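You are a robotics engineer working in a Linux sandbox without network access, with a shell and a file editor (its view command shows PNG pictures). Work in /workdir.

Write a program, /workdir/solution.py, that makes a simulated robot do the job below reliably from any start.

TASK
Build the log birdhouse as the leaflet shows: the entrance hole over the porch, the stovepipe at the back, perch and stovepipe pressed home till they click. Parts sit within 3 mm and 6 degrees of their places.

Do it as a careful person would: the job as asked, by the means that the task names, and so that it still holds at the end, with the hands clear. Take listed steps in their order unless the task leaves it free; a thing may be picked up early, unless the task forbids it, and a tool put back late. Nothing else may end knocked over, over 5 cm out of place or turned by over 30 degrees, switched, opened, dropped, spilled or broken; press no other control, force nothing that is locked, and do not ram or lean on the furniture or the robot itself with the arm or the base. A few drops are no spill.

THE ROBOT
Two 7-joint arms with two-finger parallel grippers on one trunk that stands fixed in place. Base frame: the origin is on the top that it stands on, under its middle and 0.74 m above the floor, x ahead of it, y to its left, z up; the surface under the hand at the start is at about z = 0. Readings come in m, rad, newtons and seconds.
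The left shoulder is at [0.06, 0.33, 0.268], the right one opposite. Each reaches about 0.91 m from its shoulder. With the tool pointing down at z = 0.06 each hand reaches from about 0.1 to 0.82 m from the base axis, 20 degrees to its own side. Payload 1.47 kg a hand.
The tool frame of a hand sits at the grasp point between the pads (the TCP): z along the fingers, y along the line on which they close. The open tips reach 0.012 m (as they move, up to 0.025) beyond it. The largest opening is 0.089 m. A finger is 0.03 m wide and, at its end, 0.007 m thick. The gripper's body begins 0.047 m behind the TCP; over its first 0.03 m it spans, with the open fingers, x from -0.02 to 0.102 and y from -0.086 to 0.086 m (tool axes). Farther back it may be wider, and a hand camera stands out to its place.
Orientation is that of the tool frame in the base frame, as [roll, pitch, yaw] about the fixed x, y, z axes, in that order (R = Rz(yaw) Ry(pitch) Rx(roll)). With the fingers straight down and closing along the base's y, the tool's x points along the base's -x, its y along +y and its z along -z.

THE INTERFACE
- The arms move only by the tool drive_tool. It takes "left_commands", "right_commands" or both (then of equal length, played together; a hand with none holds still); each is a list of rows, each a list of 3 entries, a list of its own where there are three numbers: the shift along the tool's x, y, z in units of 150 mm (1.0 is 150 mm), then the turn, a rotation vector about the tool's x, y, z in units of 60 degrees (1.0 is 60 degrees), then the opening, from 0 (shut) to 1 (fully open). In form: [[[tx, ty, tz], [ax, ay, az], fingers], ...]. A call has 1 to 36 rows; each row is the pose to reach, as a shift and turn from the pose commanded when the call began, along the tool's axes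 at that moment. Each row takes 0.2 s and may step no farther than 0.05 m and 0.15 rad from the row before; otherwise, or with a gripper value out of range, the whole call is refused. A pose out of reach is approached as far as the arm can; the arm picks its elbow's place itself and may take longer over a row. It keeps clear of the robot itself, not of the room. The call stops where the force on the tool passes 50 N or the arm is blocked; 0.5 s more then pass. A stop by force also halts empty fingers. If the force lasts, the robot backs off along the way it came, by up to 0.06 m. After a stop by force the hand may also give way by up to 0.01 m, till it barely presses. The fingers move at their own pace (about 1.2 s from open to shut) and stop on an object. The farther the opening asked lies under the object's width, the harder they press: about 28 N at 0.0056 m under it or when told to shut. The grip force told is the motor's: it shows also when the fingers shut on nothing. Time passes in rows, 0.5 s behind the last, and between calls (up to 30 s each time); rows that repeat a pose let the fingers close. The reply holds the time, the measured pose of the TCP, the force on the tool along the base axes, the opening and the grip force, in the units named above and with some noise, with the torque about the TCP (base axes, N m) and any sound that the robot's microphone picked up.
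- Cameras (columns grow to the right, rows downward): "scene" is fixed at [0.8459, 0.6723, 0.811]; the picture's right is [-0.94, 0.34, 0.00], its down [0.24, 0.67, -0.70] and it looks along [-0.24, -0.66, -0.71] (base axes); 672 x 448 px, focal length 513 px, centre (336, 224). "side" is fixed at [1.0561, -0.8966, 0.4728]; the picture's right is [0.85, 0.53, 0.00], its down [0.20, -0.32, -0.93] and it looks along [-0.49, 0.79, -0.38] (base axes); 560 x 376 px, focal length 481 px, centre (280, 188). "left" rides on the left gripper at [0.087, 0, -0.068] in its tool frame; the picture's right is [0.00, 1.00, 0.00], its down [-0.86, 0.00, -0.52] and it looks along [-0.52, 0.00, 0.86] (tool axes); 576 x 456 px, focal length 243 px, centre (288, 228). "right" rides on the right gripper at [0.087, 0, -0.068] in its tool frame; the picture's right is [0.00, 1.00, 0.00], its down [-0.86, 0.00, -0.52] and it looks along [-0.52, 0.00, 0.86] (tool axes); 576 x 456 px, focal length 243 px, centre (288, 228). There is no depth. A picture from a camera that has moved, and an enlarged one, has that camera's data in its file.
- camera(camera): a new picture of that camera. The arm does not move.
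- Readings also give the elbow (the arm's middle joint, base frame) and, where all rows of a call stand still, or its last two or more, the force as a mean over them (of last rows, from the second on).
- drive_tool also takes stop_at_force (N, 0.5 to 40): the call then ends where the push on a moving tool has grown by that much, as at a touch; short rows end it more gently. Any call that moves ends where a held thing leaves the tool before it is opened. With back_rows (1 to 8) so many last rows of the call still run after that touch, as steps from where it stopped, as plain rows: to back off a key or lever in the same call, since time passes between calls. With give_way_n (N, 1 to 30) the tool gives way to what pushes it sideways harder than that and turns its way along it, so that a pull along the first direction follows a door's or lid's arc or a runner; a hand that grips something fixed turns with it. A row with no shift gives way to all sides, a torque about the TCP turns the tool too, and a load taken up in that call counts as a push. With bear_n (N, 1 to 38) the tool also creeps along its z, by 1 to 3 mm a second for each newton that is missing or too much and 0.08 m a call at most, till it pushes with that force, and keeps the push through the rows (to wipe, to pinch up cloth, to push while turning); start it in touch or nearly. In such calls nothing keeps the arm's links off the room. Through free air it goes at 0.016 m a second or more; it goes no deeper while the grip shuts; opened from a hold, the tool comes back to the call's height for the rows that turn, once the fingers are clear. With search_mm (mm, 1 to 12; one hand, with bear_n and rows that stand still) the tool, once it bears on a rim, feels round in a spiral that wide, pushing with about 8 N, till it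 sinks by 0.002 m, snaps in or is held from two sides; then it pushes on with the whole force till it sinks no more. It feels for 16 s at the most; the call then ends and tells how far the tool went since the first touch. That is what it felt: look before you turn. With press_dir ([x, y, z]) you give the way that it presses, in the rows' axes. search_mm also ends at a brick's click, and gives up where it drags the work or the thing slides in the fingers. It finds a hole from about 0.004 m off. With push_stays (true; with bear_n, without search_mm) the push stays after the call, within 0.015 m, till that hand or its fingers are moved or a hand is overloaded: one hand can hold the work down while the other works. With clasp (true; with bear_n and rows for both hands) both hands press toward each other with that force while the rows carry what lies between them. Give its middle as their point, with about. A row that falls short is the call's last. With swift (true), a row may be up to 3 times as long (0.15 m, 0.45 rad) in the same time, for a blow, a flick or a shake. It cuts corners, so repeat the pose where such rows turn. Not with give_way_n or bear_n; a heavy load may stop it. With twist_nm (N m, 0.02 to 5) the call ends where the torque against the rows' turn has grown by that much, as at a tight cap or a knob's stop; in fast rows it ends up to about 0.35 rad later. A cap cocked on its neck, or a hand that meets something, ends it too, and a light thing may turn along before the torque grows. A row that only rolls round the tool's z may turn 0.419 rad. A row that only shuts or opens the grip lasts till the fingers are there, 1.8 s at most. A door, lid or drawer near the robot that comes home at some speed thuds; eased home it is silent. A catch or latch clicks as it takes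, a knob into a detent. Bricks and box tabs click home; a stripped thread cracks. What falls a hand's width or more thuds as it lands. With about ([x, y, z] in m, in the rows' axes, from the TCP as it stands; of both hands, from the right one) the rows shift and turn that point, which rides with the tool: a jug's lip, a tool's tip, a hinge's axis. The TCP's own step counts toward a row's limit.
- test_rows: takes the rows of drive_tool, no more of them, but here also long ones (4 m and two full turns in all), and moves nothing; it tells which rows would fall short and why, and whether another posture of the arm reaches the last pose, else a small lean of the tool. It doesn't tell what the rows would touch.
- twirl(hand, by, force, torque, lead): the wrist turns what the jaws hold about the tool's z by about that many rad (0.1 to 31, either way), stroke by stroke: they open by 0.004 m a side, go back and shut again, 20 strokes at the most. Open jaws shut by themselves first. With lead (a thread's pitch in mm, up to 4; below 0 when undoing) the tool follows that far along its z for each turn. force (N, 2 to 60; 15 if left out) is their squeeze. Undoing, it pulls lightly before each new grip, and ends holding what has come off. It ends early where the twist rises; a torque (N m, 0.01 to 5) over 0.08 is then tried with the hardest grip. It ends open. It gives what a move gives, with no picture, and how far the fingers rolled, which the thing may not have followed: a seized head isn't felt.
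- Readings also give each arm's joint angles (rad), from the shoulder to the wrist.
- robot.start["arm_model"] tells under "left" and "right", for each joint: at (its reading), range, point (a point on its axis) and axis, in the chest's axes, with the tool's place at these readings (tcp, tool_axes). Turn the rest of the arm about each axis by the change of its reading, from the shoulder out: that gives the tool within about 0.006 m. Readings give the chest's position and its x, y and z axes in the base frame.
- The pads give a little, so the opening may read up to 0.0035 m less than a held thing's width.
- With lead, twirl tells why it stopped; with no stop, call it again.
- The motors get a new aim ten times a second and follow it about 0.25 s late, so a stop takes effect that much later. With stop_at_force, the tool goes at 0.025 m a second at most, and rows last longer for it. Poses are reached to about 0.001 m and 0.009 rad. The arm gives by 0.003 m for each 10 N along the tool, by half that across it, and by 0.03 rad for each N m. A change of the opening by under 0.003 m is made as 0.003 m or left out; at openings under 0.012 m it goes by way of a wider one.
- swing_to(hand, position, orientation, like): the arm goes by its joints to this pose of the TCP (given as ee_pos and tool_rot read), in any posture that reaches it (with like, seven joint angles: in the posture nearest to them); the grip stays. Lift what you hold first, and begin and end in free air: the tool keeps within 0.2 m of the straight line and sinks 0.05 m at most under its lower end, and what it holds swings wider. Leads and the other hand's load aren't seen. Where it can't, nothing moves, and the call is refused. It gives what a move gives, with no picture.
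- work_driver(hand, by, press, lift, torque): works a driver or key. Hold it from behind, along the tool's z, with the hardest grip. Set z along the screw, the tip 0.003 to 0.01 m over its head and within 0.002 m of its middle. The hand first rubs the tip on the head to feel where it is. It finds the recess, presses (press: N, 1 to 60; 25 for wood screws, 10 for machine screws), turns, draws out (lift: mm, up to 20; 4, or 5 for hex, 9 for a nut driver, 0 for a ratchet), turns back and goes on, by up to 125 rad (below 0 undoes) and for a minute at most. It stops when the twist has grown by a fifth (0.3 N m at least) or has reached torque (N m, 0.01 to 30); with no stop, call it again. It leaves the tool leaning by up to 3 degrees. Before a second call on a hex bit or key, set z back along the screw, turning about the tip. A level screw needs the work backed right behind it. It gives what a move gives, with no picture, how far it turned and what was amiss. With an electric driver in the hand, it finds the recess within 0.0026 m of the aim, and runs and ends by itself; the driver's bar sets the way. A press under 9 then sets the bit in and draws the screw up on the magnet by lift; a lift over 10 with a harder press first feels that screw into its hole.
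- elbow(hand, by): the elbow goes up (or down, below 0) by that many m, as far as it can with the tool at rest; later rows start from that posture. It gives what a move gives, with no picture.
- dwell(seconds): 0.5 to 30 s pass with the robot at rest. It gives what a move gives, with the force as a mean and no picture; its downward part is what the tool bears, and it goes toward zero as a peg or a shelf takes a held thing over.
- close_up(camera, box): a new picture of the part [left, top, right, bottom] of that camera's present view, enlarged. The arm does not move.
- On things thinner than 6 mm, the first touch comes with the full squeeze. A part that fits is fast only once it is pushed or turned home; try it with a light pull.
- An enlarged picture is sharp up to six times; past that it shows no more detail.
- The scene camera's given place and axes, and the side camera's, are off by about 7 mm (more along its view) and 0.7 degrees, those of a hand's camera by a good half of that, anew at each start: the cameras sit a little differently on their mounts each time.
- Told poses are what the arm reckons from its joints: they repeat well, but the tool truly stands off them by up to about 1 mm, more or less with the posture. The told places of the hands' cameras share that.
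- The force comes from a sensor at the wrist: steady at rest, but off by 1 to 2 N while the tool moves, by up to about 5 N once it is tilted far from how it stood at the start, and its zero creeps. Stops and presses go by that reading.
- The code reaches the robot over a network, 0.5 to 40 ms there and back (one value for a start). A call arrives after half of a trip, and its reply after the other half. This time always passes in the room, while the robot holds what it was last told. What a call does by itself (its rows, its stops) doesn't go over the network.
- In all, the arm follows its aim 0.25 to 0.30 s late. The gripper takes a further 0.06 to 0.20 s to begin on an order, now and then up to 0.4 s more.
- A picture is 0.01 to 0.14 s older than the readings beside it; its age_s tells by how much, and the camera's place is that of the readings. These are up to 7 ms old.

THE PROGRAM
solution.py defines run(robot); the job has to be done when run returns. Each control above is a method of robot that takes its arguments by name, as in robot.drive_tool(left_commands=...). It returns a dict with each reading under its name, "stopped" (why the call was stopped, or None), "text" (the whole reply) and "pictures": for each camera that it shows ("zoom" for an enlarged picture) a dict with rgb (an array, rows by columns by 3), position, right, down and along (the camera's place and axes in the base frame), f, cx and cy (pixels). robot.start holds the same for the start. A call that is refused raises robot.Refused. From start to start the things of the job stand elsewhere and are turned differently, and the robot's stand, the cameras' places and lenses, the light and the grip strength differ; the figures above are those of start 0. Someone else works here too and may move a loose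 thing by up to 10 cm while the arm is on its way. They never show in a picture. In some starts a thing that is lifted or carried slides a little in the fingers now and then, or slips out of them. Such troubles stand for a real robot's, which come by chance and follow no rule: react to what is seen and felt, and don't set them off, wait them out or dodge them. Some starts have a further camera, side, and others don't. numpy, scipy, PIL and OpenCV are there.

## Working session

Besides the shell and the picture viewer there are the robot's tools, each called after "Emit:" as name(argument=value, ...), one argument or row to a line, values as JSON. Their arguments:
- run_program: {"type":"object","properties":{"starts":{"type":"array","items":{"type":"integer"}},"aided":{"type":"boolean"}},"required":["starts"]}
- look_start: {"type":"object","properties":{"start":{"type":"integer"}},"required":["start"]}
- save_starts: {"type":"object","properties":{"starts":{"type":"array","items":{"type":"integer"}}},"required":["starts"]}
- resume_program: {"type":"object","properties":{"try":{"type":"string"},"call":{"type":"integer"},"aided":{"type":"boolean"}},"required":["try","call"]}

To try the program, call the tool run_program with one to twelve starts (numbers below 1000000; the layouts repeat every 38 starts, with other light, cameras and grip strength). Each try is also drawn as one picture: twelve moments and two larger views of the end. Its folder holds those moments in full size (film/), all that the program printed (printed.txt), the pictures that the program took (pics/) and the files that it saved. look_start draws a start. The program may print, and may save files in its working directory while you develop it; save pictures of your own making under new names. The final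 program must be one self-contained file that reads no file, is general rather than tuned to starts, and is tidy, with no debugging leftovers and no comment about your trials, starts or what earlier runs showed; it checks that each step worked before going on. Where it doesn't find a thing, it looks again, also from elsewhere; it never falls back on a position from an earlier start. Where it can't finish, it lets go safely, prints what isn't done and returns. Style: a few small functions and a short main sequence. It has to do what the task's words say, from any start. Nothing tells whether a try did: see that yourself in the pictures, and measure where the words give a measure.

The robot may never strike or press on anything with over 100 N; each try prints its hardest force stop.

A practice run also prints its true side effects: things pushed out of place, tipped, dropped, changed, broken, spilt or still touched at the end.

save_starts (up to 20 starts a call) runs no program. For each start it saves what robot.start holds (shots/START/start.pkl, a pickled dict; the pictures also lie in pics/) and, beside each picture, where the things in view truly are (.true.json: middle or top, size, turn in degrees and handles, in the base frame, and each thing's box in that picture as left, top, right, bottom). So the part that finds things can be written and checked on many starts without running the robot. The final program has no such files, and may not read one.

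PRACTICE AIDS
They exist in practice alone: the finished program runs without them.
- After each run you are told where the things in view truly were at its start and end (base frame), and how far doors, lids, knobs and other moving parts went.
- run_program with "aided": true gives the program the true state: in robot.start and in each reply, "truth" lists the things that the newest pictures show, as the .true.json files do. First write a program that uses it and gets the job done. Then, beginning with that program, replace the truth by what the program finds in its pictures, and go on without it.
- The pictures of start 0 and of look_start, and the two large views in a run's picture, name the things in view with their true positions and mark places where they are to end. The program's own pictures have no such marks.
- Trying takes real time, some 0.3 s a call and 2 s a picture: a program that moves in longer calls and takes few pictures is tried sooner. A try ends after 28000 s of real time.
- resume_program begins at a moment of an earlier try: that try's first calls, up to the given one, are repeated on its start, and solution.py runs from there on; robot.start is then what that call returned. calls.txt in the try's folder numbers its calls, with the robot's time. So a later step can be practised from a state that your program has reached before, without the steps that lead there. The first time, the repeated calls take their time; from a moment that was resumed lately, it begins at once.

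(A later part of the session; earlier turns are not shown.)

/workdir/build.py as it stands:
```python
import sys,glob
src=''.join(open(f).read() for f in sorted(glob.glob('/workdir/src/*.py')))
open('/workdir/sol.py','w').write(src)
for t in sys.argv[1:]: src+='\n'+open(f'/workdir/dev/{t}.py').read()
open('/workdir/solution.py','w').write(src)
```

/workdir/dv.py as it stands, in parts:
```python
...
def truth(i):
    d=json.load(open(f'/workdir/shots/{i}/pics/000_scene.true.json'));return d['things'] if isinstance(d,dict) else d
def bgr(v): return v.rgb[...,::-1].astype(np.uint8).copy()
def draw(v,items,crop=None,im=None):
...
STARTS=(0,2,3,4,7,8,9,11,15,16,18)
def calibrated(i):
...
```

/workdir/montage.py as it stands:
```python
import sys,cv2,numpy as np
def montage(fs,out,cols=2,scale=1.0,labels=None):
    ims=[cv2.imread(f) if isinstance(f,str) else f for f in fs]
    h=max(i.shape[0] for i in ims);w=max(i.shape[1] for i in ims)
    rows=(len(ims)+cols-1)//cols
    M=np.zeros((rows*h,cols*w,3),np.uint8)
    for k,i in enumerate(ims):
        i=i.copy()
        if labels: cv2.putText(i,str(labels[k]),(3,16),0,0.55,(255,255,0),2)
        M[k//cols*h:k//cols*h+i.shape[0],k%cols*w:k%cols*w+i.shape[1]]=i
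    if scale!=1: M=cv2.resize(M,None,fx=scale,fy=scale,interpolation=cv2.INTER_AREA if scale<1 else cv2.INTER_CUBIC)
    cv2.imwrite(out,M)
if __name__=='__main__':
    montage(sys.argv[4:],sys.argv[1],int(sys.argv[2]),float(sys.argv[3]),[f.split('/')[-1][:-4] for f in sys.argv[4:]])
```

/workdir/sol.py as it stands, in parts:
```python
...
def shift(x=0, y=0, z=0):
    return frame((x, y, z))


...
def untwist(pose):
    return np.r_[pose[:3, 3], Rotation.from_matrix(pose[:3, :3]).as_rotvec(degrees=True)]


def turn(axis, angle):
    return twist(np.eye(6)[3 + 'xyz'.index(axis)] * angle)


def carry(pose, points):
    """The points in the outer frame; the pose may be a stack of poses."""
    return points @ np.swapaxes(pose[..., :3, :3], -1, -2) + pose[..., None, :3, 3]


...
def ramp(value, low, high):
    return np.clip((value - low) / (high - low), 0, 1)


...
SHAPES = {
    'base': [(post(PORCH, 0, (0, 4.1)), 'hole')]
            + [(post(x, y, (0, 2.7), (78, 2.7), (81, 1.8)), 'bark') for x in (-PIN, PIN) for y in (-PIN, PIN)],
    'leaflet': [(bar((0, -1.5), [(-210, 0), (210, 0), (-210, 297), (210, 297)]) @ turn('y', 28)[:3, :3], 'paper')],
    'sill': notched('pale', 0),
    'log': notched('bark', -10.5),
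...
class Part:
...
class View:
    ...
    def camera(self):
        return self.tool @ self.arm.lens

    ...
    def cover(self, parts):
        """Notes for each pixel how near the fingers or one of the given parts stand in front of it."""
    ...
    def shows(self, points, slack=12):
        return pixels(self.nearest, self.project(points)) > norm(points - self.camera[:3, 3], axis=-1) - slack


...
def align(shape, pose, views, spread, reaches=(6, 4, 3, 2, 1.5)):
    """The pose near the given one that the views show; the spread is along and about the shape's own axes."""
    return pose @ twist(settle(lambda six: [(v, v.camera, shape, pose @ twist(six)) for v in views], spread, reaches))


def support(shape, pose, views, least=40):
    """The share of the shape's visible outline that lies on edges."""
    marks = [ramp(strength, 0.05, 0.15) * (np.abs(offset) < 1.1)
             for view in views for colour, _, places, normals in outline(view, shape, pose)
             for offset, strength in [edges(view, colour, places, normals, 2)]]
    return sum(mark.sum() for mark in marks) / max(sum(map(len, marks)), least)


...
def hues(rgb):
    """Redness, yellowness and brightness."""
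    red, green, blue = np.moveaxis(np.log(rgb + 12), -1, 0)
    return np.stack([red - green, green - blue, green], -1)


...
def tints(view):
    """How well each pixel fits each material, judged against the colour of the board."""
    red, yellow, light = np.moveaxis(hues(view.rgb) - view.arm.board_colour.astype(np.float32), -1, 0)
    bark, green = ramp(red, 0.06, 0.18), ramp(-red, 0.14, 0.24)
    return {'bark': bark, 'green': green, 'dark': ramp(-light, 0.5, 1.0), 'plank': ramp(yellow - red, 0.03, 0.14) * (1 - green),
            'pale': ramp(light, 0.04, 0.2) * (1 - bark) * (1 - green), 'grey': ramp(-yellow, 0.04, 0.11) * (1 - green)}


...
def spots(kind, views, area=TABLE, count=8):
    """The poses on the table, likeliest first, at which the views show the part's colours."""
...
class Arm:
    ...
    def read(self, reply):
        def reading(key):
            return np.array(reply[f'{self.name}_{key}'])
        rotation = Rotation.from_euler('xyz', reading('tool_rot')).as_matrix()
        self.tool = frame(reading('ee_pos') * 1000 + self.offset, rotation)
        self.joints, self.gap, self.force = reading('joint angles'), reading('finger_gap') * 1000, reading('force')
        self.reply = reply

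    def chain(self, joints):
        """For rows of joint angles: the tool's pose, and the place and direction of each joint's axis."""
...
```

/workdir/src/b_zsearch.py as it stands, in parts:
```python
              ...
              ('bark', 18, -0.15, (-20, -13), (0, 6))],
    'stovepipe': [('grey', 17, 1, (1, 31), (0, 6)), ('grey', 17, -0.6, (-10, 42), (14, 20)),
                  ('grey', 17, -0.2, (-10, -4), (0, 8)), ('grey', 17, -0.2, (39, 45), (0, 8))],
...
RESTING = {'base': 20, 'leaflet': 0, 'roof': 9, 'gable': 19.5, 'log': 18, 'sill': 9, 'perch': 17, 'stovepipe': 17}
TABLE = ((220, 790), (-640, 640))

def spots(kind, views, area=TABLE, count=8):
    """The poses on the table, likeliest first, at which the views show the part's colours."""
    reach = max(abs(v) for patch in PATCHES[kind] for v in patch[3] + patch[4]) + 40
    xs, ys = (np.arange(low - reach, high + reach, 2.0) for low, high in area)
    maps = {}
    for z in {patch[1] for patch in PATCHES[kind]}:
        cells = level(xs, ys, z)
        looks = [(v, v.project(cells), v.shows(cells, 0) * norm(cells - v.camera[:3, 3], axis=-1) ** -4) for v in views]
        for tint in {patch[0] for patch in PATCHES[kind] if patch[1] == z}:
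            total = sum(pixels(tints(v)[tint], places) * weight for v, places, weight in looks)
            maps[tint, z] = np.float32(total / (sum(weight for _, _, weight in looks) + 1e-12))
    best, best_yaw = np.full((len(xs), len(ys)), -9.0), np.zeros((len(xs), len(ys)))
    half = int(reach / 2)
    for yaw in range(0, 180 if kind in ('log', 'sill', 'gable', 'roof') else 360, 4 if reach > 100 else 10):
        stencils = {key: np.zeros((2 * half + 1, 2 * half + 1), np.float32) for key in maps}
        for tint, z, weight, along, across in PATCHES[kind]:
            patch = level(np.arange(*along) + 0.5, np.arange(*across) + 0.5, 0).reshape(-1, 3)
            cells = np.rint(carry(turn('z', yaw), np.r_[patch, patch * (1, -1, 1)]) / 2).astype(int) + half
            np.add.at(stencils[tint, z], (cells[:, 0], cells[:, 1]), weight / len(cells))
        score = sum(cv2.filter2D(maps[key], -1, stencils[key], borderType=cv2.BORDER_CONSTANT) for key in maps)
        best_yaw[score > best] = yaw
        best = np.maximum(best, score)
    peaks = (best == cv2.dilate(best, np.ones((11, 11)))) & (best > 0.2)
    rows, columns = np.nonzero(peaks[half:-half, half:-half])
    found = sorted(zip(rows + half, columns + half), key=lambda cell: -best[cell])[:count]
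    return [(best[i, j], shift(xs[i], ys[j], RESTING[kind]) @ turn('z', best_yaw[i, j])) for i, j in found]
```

Emit:
run_program(
  starts=[0,2,9,18],
)

```text
start 0: the program ran to its end; ended at 170 s after 154 calls; force stops 0; side effects: none; picture: runs/013_start0/film.png
truly, at the start (base frame, m): split sill log middle [0.715, 0.001, 0.011], turned -82.0 degrees; split sill log middle [0.634, -0.05, 0.014], turned 90.0 degrees; notched log middle [0.701, -0.251, 0.02], turned 99.0 degrees; notched log middle [0.67, -0.42, 0.02], turned 90.0 degrees; notched log middle [0.616, -0.25, 0.02], turned 90.0 degrees; notched log middle [0.616, -0.42, 0.02], turned 90.0 degrees; notched log middle [0.562, -0.25, 0.02], turned 90.0 degrees; notched log middle [0.562, -0.42, 0.02], turned 90.0 degrees; notched log middle [0.508, -0.25, 0.02], turned 90.0 degrees; notched log middle [0.508, -0.42, 0.02], turned 90.0 degrees; notched log middle [0.454, -0.25, 0.02], turned 90.0 degrees; notched log middle [0.454, -0.42, 0.02], turned 90.0 degrees; notched log middle [0.368, -0.246, 0.02], turned 72.0 degrees; notched log middle [0.404, -0.446, 0.02], turned -97.0 degrees; entrance gable middle [0.409, 0.078, 0.049], turned -159.0 degrees; plain gable middle [0.566, 0.088, 0.049], turned 173.0 degrees
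truly, at the end (base frame, m): split sill log middle [0.715, 0.001, 0.011], turned -82.0 degrees; split sill log middle [0.634, -0.05, 0.014], turned 90.0 degrees; notched log middle [0.701, -0.251, 0.02], turned 99.0 degrees; notched log middle [0.67, -0.42, 0.02], turned 90.0 degrees; notched log middle [0.616, -0.25, 0.02], turned 90.0 degrees; notched log middle [0.616, -0.42, 0.02], turned 90.0 degrees; notched log middle [0.562, -0.25, 0.02], turned 90.0 degrees; notched log middle [0.562, -0.42, 0.02], turned 90.0 degrees; notched log middle [0.508, -0.25, 0.02], turned 90.0 degrees; notched log middle [0.508, -0.42, 0.02], turned 90.0 degrees; notched log middle [0.454, -0.25, 0.02], turned 90.0 degrees; notched log middle [0.454, -0.42, 0.02], turned 90.0 degrees; notched log middle [0.368, -0.246, 0.02], turned 72.0 degrees; notched log middle [0.404, -0.446, 0.02], turned -97.0 degrees; entrance gable middle [0.409, 0.078, 0.049], turned -159.0 degrees; plain gable middle [0.566, 0.088, 0.049], turned 173.0 degrees
left 20 732 [-0.26, 0.698, -0.113, 1.442, 0.119, 0.571, 1.503] [('the left upper arm leant on something, up to 9 N', '')] None
left 0 780 [0.005, 0.901, -0.007, 1.087, 0.0, 0.716, 1.574] [('the left upper arm leant on something, up to 8 N', '')] None
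left -15 780 [0.223, 0.906, 0.066, 1.077, -0.082, 0.724, 1.614] [('the left upper arm leant on something, up to 4 N', '')] None
left -30 792 [0.449, 0.981, 0.143, 0.949, -0.155, 0.782, 1.639] [('the left upper arm leant on something, up to 7 N', '')] None
left -45 816 [0.705, 1.136, 0.225, 0.649, -0.243, 0.932, 1.642] [('the left upper arm leant on something, up to 37 N', '')] stopped in row 1 (left hand): the arm was blocked (upper arm on something outside); the commanded pose is now the measured one
right -20 828 [-0.328, 1.288, -0.106, 0.391, 0.113, 1.03, 1.548] [] None
right 0 828 [-0.002, 1.258, 0.017, 0.442, -0.028, 1.007, 1.581] [] None
right 15 828 [0.244, 1.304, 0.099, 0.356, -0.099, 1.044, 1.585] [] None
right 30 828 [0.496, 1.274, 0.133, 0.412, -0.143, 1.025, 1.607] [] None
right 45 828 [0.74, 1.304, 0.246, 0.365, -0.258, 1.044, 1.618] [] None

start 2: the program ran to its end; ended at 164 s after 153 calls; force stops 0; side effects: none; picture: runs/013_start2/film.png
truly, at the start (base frame, m): split sill log middle [0.686, -0.05, 0.014], turned 90.0 degrees; split sill log middle [0.634, -0.05, 0.014], turned 90.0 degrees; notched log middle [0.67, -0.25, 0.02], turned 90.0 degrees; notched log middle [0.708, -0.417, 0.019], turned -113.0 degrees; notched log middle [0.616, -0.25, 0.02], turned 90.0 degrees; notched log middle [0.616, -0.42, 0.02], turned 90.0 degrees; notched log middle [0.562, -0.25, 0.02], turned 90.0 degrees; notched log middle [0.562, -0.42, 0.02], turned 90.0 degrees; notched log middle [0.508, -0.25, 0.02], turned 90.0 degrees; notched log middle [0.51, -0.445, 0.02], turned -80.0 degrees; notched log middle [0.454, -0.25, 0.02], turned 90.0 degrees; notched log middle [0.451, -0.436, 0.02], turned 92.0 degrees; notched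 log middle [0.4, -0.25, 0.02], turned 90.0 degrees; notched log middle [0.382, -0.442, 0.02], turned -106.0 degrees; entrance gable middle [0.438, 0.071, 0.049], turned 14.0 degrees; plain gable middle [0.385, 0.168, 0.049], turned -17.0 degrees
truly, at the end (base frame, m): split sill log middle [0.686, -0.05, 0.014], turned 90.0 degrees; split sill log middle [0.634, -0.05, 0.014], turned 90.0 degrees; notched log middle [0.67, -0.25, 0.02], turned 90.0 degrees; notched log middle [0.708, -0.417, 0.019], turned -113.0 degrees; notched log middle [0.616, -0.25, 0.02], turned 90.0 degrees; notched log middle [0.616, -0.42, 0.02], turned 90.0 degrees; notched log middle [0.562, -0.25, 0.02], turned 90.0 degrees; notched log middle [0.562, -0.42, 0.02], turned 90.0 degrees; notched log middle [0.508, -0.25, 0.02], turned 90.0 degrees; notched log middle [0.51, -0.445, 0.02], turned -80.0 degrees; notched log middle [0.454, -0.25, 0.02], turned 90.0 degrees; notched log middle [0.451, -0.436, 0.02], turned 92.0 degrees; notched log middle [0.4, -0.25, 0.02], turned 90.0 degrees; notched log middle [0.382, -0.442, 0.02], turned -106.0 degrees; entrance gable middle [0.438, 0.071, 0.049], turned 14.0 degrees; plain gable middle [0.385, 0.168, 0.049], turned -17.0 degrees
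left 20 828 [-0.323, 1.255, -0.115, 0.45, 0.122, 1.002, 1.546] [] None
left 0 828 [0.007, 1.246, -0.03, 0.463, 0.031, 0.998, 1.56] [] None
left -15 828 [0.251, 1.216, 0.042, 0.524, -0.051, 0.965, 1.59] [] None
left -30 828 [0.49, 1.246, 0.131, 0.466, -0.134, 0.998, 1.6] [] None
left -45 828 [0.73, 1.253, 0.241, 0.461, -0.253, 1.004, 1.63] [] None
right -20 720 [-0.257, 0.656, -0.115, 1.511, 0.124, 0.545, 1.494] [('the right upper arm leant on something, up to 10 N', '')] None
right 0 780 [0.003, 0.902, -0.007, 1.082, 0.007, 0.719, 1.569] [('the right upper arm leant on something, up to 6 N', '')] None
right 15 780 [0.223, 0.906, 0.065, 1.077, -0.072, 0.726, 1.606] [('the right upper arm leant on something, up to 5 N', '')] None
right 30 792 [0.445, 0.977, 0.147, 0.958, -0.159, 0.778, 1.637] [('the right upper arm leant on something, up to 11 N', '')] None
right 45 816 [0.7, 1.086, 0.223, 0.73, -0.241, 0.906, 1.653] [('the right upper arm leant on something, up to 46 N', '')] stopped in row 1 (right hand): the arm was blocked (upper arm on something outside); the commanded pose is now the measured one

start 9: the program ran to its end; ended at 160 s after 159 calls; force stops 0; side effects: none; picture: runs/013_start9/film.png
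truly, at the start (base frame, m): split sill log middle [0.716, 0.053, 0.012], turned 77.0 degrees; split sill log middle [0.634, -0.05, 0.014], turned 90.0 degrees; notched log middle [0.67, -0.25, 0.02], turned 90.0 degrees; notched log middle [0.67, -0.42, 0.02], turned 90.0 degrees; notched log middle [0.616, -0.25, 0.02], turned 90.0 degrees; notched log middle [0.616, -0.42, 0.02], turned 90.0 degrees; notched log middle [0.562, -0.25, 0.02], turned 90.0 degrees; notched log middle [0.562, -0.42, 0.02], turned 90.0 degrees; notched log middle [0.508, -0.25, 0.02], turned 90.0 degrees; notched log middle [0.508, -0.42, 0.02], turned 90.0 degrees; notched log middle [0.454, -0.25, 0.02], turned 90.0 degrees; notched log middle [0.454, -0.42, 0.02], turned 90.0 degrees; notched log middle [0.4, -0.25, 0.02], turned 90.0 degrees; notched log middle [0.4, -0.42, 0.02], turned 90.0 degrees; entrance gable middle [0.594, 0.113, 0.049], turned 95.0 degrees; plain gable middle [0.418, 0.176, 0.049], turned -178.0 degrees
truly, at the end (base frame, m): split sill log middle [0.716, 0.053, 0.012], turned 77.0 degrees; split sill log middle [0.634, -0.05, 0.014], turned 90.0 degrees; notched log middle [0.67, -0.25, 0.02], turned 90.0 degrees; notched log middle [0.67, -0.42, 0.02], turned 90.0 degrees; notched log middle [0.616, -0.25, 0.02], turned 90.0 degrees; notched log middle [0.616, -0.42, 0.02], turned 90.0 degrees; notched log middle [0.562, -0.25, 0.02], turned 90.0 degrees; notched log middle [0.562, -0.42, 0.02], turned 90.0 degrees; notched log middle [0.508, -0.25, 0.02], turned 90.0 degrees; notched log middle [0.508, -0.42, 0.02], turned 90.0 degrees; notched log middle [0.454, -0.25, 0.02], turned 90.0 degrees; notched log middle [0.454, -0.42, 0.02],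 turned 90.0 degrees; notched log middle [0.4, -0.25, 0.02], turned 90.0 degrees; notched log middle [0.4, -0.42, 0.02], turned 90.0 degrees; entrance gable middle [0.594, 0.113, 0.049], turned 95.0 degrees; plain gable middle [0.418, 0.176, 0.049], turned -178.0 degrees
left 20 768 [-0.278, 0.848, -0.112, 1.18, 0.117, 0.684, 1.513] [('the left upper arm leant on something, up to 6 N', '')] None
left 0 780 [0.007, 0.906, -0.009, 1.075, 0.002, 0.726, 1.576] [('the left upper arm leant on something, up to 6 N', '')] None
left -15 792 [0.227, 0.972, 0.065, 0.958, -0.07, 0.777, 1.602] [('the left upper arm leant on something, up to 20 N', '')] None
left -30 804 [0.459, 1.068, 0.147, 0.791, -0.161, 0.852, 1.63] [('the left upper arm leant on something, up to 22 N', '')] None
left -45 816 [0.709, 1.124, 0.223, 0.658, -0.239, 0.937, 1.646] [('the left upper arm leant on something, up to 41 N', '')] stopped in row 1 (left hand): the arm was blocked (upper arm on something outside); the commanded pose is now the measured one
right -20 828 [-0.332, 1.318, -0.11, 0.33, 0.115, 1.056, 1.552] [] None
right 0 828 [0.0, 1.274, 0.002, 0.414, -0.003, 1.018, 1.574] [] None
right 15 828 [0.25, 1.307, 0.079, 0.351, -0.084, 1.045, 1.588] [] None
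right 30 828 [0.499, 1.271, 0.105, 0.415, -0.103, 1.019, 1.587] [] None
right 45 828 [0.773, 1.299, 0.073, 0.37, -0.079, 1.038, 1.592] [] None

start 18: the program ran to its end; ended at 180 s after 169 calls; force stops 0; side effects: none; picture: runs/013_start18/film.png
truly, at the start (base frame, m): split sill log middle [0.692, -0.116, 0.014], turned 74.0 degrees; split sill log middle [0.634, -0.05, 0.014], turned 90.0 degrees; notched log middle [0.729, -0.314, 0.011], turned -87.0 degrees; notched log middle [0.689, -0.511, 0.018], turned 63.0 degrees; notched log middle [0.616, -0.25, 0.02], turned 90.0 degrees; notched log middle [0.616, -0.42, 0.02], turned 90.0 degrees; notched log middle [0.554, -0.225, 0.02], turned 82.0 degrees; notched log middle [0.562, -0.42, 0.02], turned 90.0 degrees; notched log middle [0.508, -0.25, 0.02], turned 90.0 degrees; notched log middle [0.522, -0.457, 0.02], turned -93.0 degrees; notched log middle [0.454, -0.25, 0.02], turned 90.0 degrees; notched log middle [0.454, -0.42, 0.02], turned 90.0 degrees; notched log middle [0.4, -0.25, 0.02], turned 90.0 degrees; notched log middle [0.4, -0.42, 0.02], turned 90.0 degrees; entrance gable middle [0.465, 0.085, 0.049], turned -180.0 degrees; plain gable middle [0.461, 0.197, 0.049], turned -135.0 degrees
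truly, at the end (base frame, m): split sill log middle [0.692, -0.116, 0.014], turned 74.0 degrees; split sill log middle [0.634, -0.05, 0.014], turned 90.0 degrees; notched log middle [0.729, -0.314, 0.011], turned -87.0 degrees; notched log middle [0.689, -0.511, 0.018], turned 63.0 degrees; notched log middle [0.616, -0.25, 0.02], turned 90.0 degrees; notched log middle [0.616, -0.42, 0.02], turned 90.0 degrees; notched log middle [0.554, -0.225, 0.02], turned 82.0 degrees; notched log middle [0.562, -0.42, 0.02], turned 90.0 degrees; notched log middle [0.508, -0.25, 0.02], turned 90.0 degrees; notched log middle [0.522, -0.457, 0.02], turned -93.0 degrees; notched log middle [0.454, -0.25, 0.02], turned 90.0 degrees; notched log middle [0.454, -0.42, 0.02], turned 90.0 degrees; notched log middle [0.4, -0.25, 0.02], turned 90.0 degrees; notched log middle [0.4, -0.42, 0.02], turned 90.0 degrees; entrance gable middle [0.465, 0.085, 0.049], turned -180.0 degrees; plain gable middle [0.461, 0.197, 0.049], turned -135.0 degrees
left 20 828 [-0.33, 1.312, -0.11, 0.34, 0.117, 1.056, 1.546] [] None
left 0 816 [0.005, 1.203, -0.014, 0.543, 0.007, 0.955, 1.576] [('the left upper arm leant on something, up to 12 N', '')] None
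left -15 828 [0.236, 1.227, 0.094, 0.503, -0.105, 0.974, 1.602] [] None
left -30 804 [0.449, 1.056, 0.173, 0.813, -0.187, 0.845, 1.642] [('the left upper arm leant on something, up to 18 N', '')] None
left -45 804 [0.665, 1.07, 0.279, 0.806, -0.302, 0.857, 1.684] [('the left upper arm leant on something, up to 25 N', '')] None
right -20 828 [-0.319, 1.243, -0.12, 0.471, 0.127, 0.993, 1.545] [] None
right 0 828 [0.003, 1.288, -0.021, 0.386, 0.019, 1.033, 1.567] [] None
right 15 828 [0.251, 1.292, 0.051, 0.382, -0.052, 1.03, 1.581] [] None
right 30 828 [0.508, 1.304, 0.093, 0.361, -0.096, 1.04, 1.588] [] None
right 45 828 [0.754, 1.234, 0.122, 0.483, -0.127, 0.991, 1.597] [] None
```

```bash
cd /workdir && cat > t_k.py <<'EOF'
exec(open('/workdir/dv.py').read())
import re
for i in (0,2,9,18):
    base,arms,V=calibrated(i)
    vv=[v for k,vs in V.items() if k[1]!='calibz' for v in vs]
    L=[T for s,T in spots('leaflet',vv,((220,380),(-150,150)),count=3) if T[0,0]>0][0]
    L2=align(SHAPES['leaflet'],L,vv,(4,4,.1,.1,.1,3),(8,6,4,3,2))
    print(i,untwist(L)[[0,1,5]],untwist(L2)[[0,1,5]])
    edge=carry(L2,np.linspace((-139,-210,262),(-139,210,262),43))
    for line in open(f'runs/013_start{i}/printed.txt'):
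        m=re.match(r'(\w+) (-?\d+) \d+ (\[.*?\]) (.*)',line)
        if not m: continue
        a=arms[m[1]];q=np.array([eval(m[3])]);_,piv,ax=a.chain(q)
        rel=edge-a.pivots[1];w=rel@ax[0,1];al=rel@ax[0,2];d=rel@np.cross(ax[0,1],ax[0,2])
        val=((abs(w)/112)**3+(abs(d)/68)**3)**(1/3);k=val.argmin()
        print('  ',m[1],m[2],q[0,:2],'a %.0f w %.0f d %.0f val %.2f'%(al[k],w[k],d[k],val[k]),re.findall(r'(\d+) N',m[4]))
print(a.pivots,a.axes)
EOF
python3 t_k.py
```

```text
0 [288.  52.   0.] [286.34  49.76  -1.25]
   left 20 [-0.26  0.7 ] a -41 w -89 d -58 val 1.04 ['9']
   left 0 [0.01 0.9 ] a -69 w -67 d -62 val 0.99 ['8']
   left -15 [0.22 0.91] a -79 w -45 d -69 val 1.04 ['4']
   left -30 [0.45 0.98] a -90 w -21 d -67 val 0.99 ['7']
   left -45 [0.7  1.14] a -100 w 8 d -53 val 0.78 ['37']
   right -20 [-0.33  1.29] a 20 w 190 d 12 val 1.70 []
   right 0 [-0.    1.26] a 76 w 173 d 31 val 1.56 []
   right 15 [0.24 1.3 ] a 116 w 148 d 38 val 1.35 []
   right 30 [0.5  1.27] a 146 w 113 d 51 val 1.13 []
   right 45 [0.74 1.3 ] a 170 w 72 d 52 val 0.90 []
2 [276. -36.   4.] [273.32 -38.47   3.92]
   left 20 [-0.32  1.25] a -2 w -179 d -7 val 1.60 []
   left 0 [0.01 1.25] a -56 w -168 d -25 val 1.51 []
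   left -15 [0.25 1.22] a -92 w -148 d -40 val 1.36 []
   left -30 [0.49 1.25] a -124 w -120 d -48 val 1.17 []
   left -45 [0.73 1.25] a -148 w -85 d -55 val 0.99 []
   right -20 [-0.26  0.66] a 37 w 93 d 57 val 1.05 ['10']
   right 0 [0.  0.9] a 66 w 72 d 60 val 0.98 ['6']
   right 15 [0.22 0.91] a 77 w 51 d 68 val 1.03 ['5']
   right 30 [0.45 0.98] a 89 w 27 d 67 val 0.99 ['11']
   right 45 [0.7  1.09] a 99 w -2 d 59 val 0.86 ['46']
9 [292.  54.  -4.] [290.4   54.23  -3.84]
   left 20 [-0.28  0.85] a -60 w -84 d -61 val 1.05 ['6']
   left 0 [0.01 0.91] a -80 w -56 d -70 val 1.07 ['6']
   left -15 [0.23 0.97] a -92 w -32 d -70 val 1.04 ['20']
   left -30 [0.46 1.07] a -102 w -4 d -63 val 0.93 ['22']
   left -45 [0.71 1.12] a -103 w 26 d -56 val 0.83 ['41']
   right -20 [-0.33  1.32] a 11 w 199 d 9 val 1.78 []
   right 0 [0.   1.27] a 72 w 184 d 28 val 1.65 []
   right 15 [0.25 1.31] a 115 w 159 d 37 val 1.45 []
   right 30 [0.5  1.27] a 148 w 125 d 52 val 1.22 []
   right 45 [0.77 1.3 ] a 176 w 78 d 55 val 0.95 []
18 [306.  24.  12.] [304.59  23.65  11.09]
   left 20 [-0.33  1.31] a -21 w -142 d -12 val 1.27 []
   left 0 [0.01 1.2 ] a -62 w -126 d -30 val 1.15 ['12']
   left -15 [0.24 1.23] a -88 w -107 d -38 val 1.02 []
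   left -30 [0.45 1.06] a -98 w -85 d -62 val 1.07 ['18']
   left -45 [0.67 1.07] a -112 w -58 d -68 val 1.05 ['25']
   right -20 [-0.32  1.24] a 96 w 161 d 39 val 1.47 []
   right 0 [0.   1.29] a 141 w 121 d 47 val 1.17 []
   right 15 [0.25 1.29] a 166 w 80 d 54 val 0.95 []
   right 30 [0.51 1.3 ] a 180 w 33 d 56 val 0.83 []
   right 45 [0.75 1.23] a 178 w -13 d 69 val 1.01 []
[[  60.1 -330.2  268.1]
 [  60.1 -330.2  268.1]
 [  10.9 -514.6  490.5]
 [  54.6 -497.7  514.2]
 [ 338.8 -291.6  523.7]
 [ 338.8 -291.6  523.7]
 [ 395.4 -240.7  426.8]] [[ 0.    0.    1.  ]
 [-0.97  0.26  0.  ]
 [-0.17 -0.63  0.76]
 [-0.53  0.71  0.47]
 [ 0.73  0.66 -0.17]
 [-0.67  0.74 -0.  ]
 [ 0.    0.   -1.  ]]
```

```bash
cd /workdir && python3 - <<'EOF'
s=open('src/b_zsearch.py').read()
old=s[s.index("    for yaw in range(0, 180"):s.index("        stencils =")]
s=s.replace(old,"    for yaw in YAWS[kind]:\n")
s=s.replace("TABLE = (","""YAWS = {'base': range(0, 360, 4), 'leaflet': range(-40, 41, 2), 'roof': range(0, 180, 5), 'gable': range(0, 180, 5),
        'log': range(0, 180, 5), 'sill': range(0, 180, 5), 'perch': range(0, 360, 10), 'stovepipe': range(0, 360, 15)}
TABLE = (""")
s=s.replace("TABLE = ((220, 790), (-640, 640))","TABLE = ((280, 760), (-600, 600))")
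open('src/b_zsearch.py','w').write(s)
EOF
cat > src/b_zzfind.py <<'EOF'


# How far each part may be from its first guess, along and about its own axes, and the ways that it may lie.
SPREAD = {'base': (6, 6, 0.1, 0.1, 0.1, 3), 'leaflet': (4, 4, 0.1, 0.1, 0.1, 3), 'roof': (6, 6, 5, 3, 3, 5),
          'gable': (5, 5, 4, 3, 3, 5), 'log': (5, 5, 5, 15, 3, 5), 'sill': (5, 5, 4, 10, 3, 5),
          'perch': (5, 5, 4, 0.01, 3, 8), 'stovepipe': (5, 5, 4, 0.01, 5, 15)}
LIES = {'log': [turn('x', roll) for roll in (0, 45, 90, 135)], 'roof': [np.eye(4), turn('z', 180)],
        'perch': [turn('y', -2.7)], 'stovepipe': [turn('y', -7.4), shift(32) @ turn('z', 180) @ turn('y', -7.4)]}


def fit(kind, guess, views):
    """The part's pose near the guess that agrees best with the views, and how well it does."""
    shape = SHAPES[kind]
    poses = [align(shape, guess @ lie, views, SPREAD[kind]) for lie in LIES.get(kind, [np.eye(4)])]
    return max(((support(shape, pose, views), pose) for pose in poses), key=lambda found: found[0])


def footprint(part):
    return cv2.convexHull(np.float32(carry(part.pose, np.concatenate([corners for corners, _ in part.shape]))[:, :2]))


def overlaps(part, others):
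    own = footprint(part)
    return any(cv2.intersectConvexConvex(own, footprint(other))[0] > 0.35 * cv2.contourArea(own) for other in others)


def best_views(views, point, count=4):
    """The nearest views that show the point."""
    showing = [view for view in views if view.shows(point[None], 30)[0]]
    return sorted(showing, key=lambda view: norm(view.camera[:3, 3] - point))[:count]


def search(kind, wanted, views, known, area=TABLE):
    """Up to so many parts of this kind, other than the known ones."""
    for view in views:
        view.cover(known)
    trials, found = [], []
    for likeness, guess in spots(kind, views, area, wanted + 6):
        agreement, pose = fit(kind, guess, best_views(views, guess[:3, 3]))
        trials.append((agreement + likeness, agreement, Part(kind, pose)))
    for _, agreement, part in sorted(trials, key=lambda trial: -trial[0]):
        part.dbg = (round(float(_ - agreement), 2), round(float(agreement), 2))
        if agreement > 0.3 and len(found) < wanted + 2 and not overlaps(part, known + found):
            found.append(part)
    return found
EOF
python3 build.py
cat > t_f.py <<'EOF'
exec(open('/workdir/dv.py').read())
ims=[]
for i in [int(a) for a in sys.argv[1:]] or STARTS:
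    base,arms,V=calibrated(i)
    vv=[v for k,vs in V.items() if k[1]!='calibz' for v in vs]
    known=[Part('base',base)];tr=truth(i)
    for kind,n,area in (('leaflet',1,((220,380),(-150,150))),('roof',1,TABLE),('gable',2,TABLE),('log',12,TABLE),('sill',2,TABLE),('perch',1,TABLE),('stovepipe',1,TABLE)):
        t=time.time();F=search(kind,n,vv,known,area);known+=F[:n]
        s=''
        for p in F:
            s+=' %s'%(p.dbg,)
            T=[t_ for t_ in tr if kind in t_['name'] and not(kind=='log' and 'sill' in t_['name'])]
            if T: s+='e%.0f'%min(norm(np.array(t_['centre'][:2])*1000-carry(p.pose,np.array([[0,0,{'gable':29,'sill':5,'log':0}[kind]]]))[0,:2]) for t_ in T)
        print(i,kind,round(time.time()-t,1),s.replace(', ',' '))
    pickle.dump([(p.kind,p.pose) for p in known],open(f'v/found{i}.pkl','wb'))
    for v in vv: v.cover([])
    ims+=[draw(v,[(p.shape,p.pose) for p in known[2:]]) for v in (V['left','survey'][1],V['left','survey'][2],V['right','survey'][1])]
montage(ims,'v/a.png',3)
EOF
python3 t_f.py 0 3 4
```

```text
0 leaflet 1.2  (0.63 0.68)
0 roof 2.8  (0.91 0.86)
0 gable 3.0  (0.88 0.76)e1 (0.94 0.68)e1 (0.62 0.74)e481 (0.6 0.64)e493
0 log 4.2  (0.92 0.99)e1 (0.92 0.98)e1 (0.95 0.95)e0 (0.92 0.96)e1 (0.89 0.98)e1 (0.93 0.94)e1 (0.92 0.93)e0 (0.94 0.91)e1 (0.9 0.95)e1 (0.93 0.91)e1 (0.88 0.9)e0 (0.9 0.88)e1 (0.68 0.7)e808 (0.63 0.36)e448
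0 sill 3.6  (0.55 0.89)e1 (0.53 0.8)e1 (0.43 0.37)e56
0 perch 2.5  (0.92 0.89)
0 stovepipe 1.1  (0.67 0.39) (0.65 0.39)
3 leaflet 0.9  (0.24 0.36)
3 roof 2.9  (0.73 0.81) (0.57 0.36)
3 gable 3.0  (0.96 0.81)e1 (0.87 0.82)e1 (0.41 0.69)e367 (0.42 0.64)e334
3 log 3.8  (0.97 0.95)e2 (0.9 0.99)e1 (0.9 0.98)e1 (0.89 0.99)e1 (0.89 0.97)e1 (0.89 0.97)e1 (0.88 0.98)e2 (0.91 0.94)e1 (0.86 0.99)e1 (0.87 0.94)e1 (0.88 0.94)e2 (0.82 0.85)e1 (0.56 0.4)e263 (0.55 0.32)e404
3 sill 3.3  (0.53 0.91)e1 (0.51 0.87)e1 (0.5 0.53)e348
3 perch 2.2  (0.91 0.94)
3 stovepipe 0.9 
4 leaflet 0.8  (0.71 0.32)
4 roof 2.7  (0.89 0.6)
4 gable 2.6  (0.83 0.73)e1 (0.57 0.74)e408 (0.83 0.44)e262 (0.63 0.62)e301
4 log 3.7  (0.91 0.94)e1 (0.93 0.91)e1 (0.91 0.91)e1 (0.93 0.86)e1 (0.93 0.86)e1 (0.89 0.9)e1 (0.94 0.8)e1 (0.91 0.82)e1 (0.92 0.8)e0 (0.9 0.8)e0 (0.89 0.67)e3 (0.73 0.77)e1 (0.75 0.67)e789 (0.58 0.57)e804
4 sill 3.2  (0.54 0.77)e2 (0.53 0.74)e2
4 perch 2.1  (0.86 0.68)
4 stovepipe 1.0  (0.7 0.82) (0.59 0.37)
```

View /workdir/v/a.png

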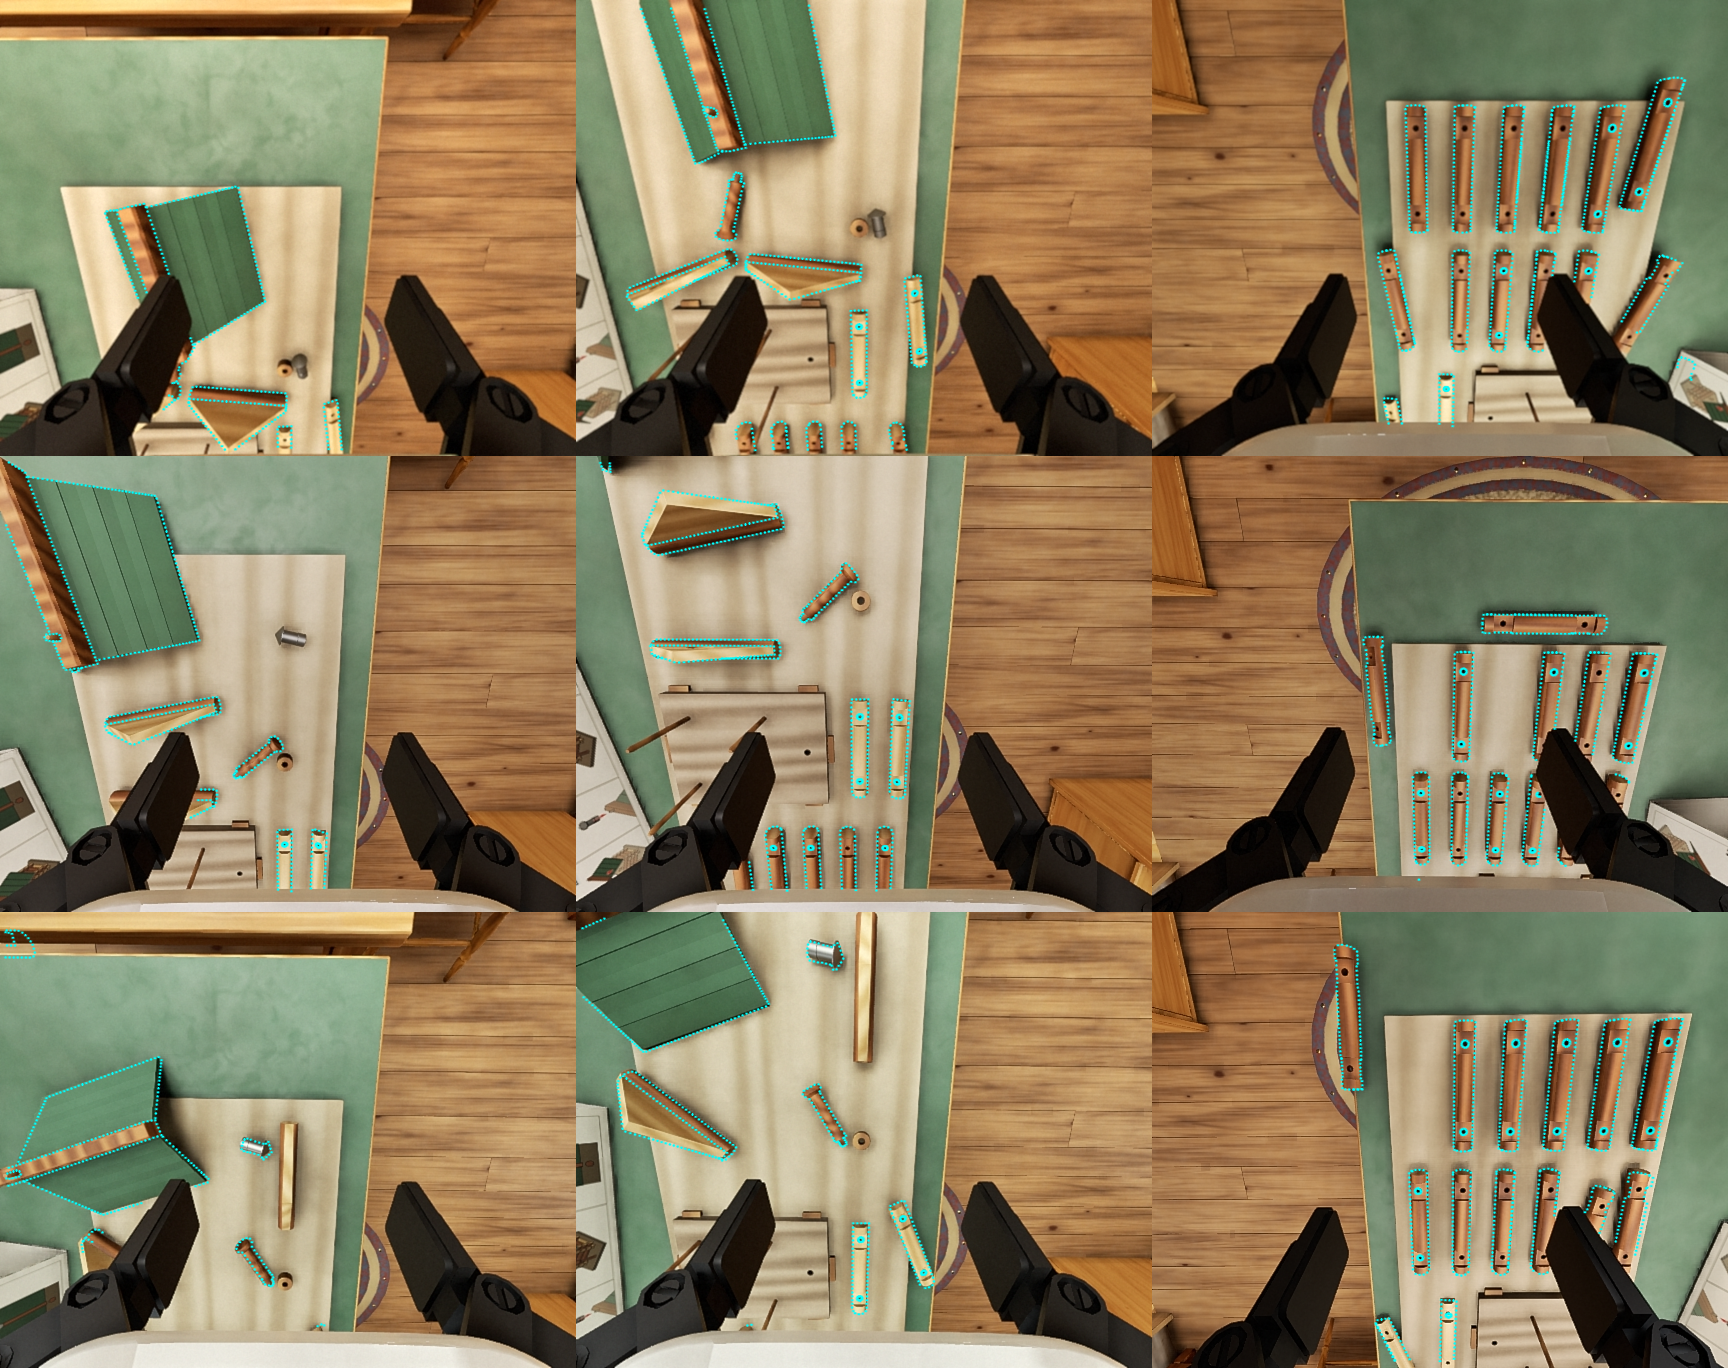

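```bash
cd /workdir && cat > t_p.py <<'EOF'
exec(open('/workdir/dv.py').read())
ims=[]
for i in STARTS:
    base,arms,V=calibrated(i)
    v=V['left','survey'][2];t=tints(v)
    red,yellow,light=np.moveaxis(hues(v.rgb)-v.arm.board_colour,-1,0)
    steel=(1-ramp(red,.02,.08))*(1-t['green'])*np.maximum(ramp(-yellow,.05,.14),ramp(-light,.35,.7))
    g=lambda a:cv2.cvtColor((a*255).astype(np.uint8),8)
    ims.append(np.hstack([x[:330,80:400] for x in (bgr(v),g(steel))]))
montage(ims,'v/a.png',3)
EOF
python3 t_p.py
```

```text
(no output)
```

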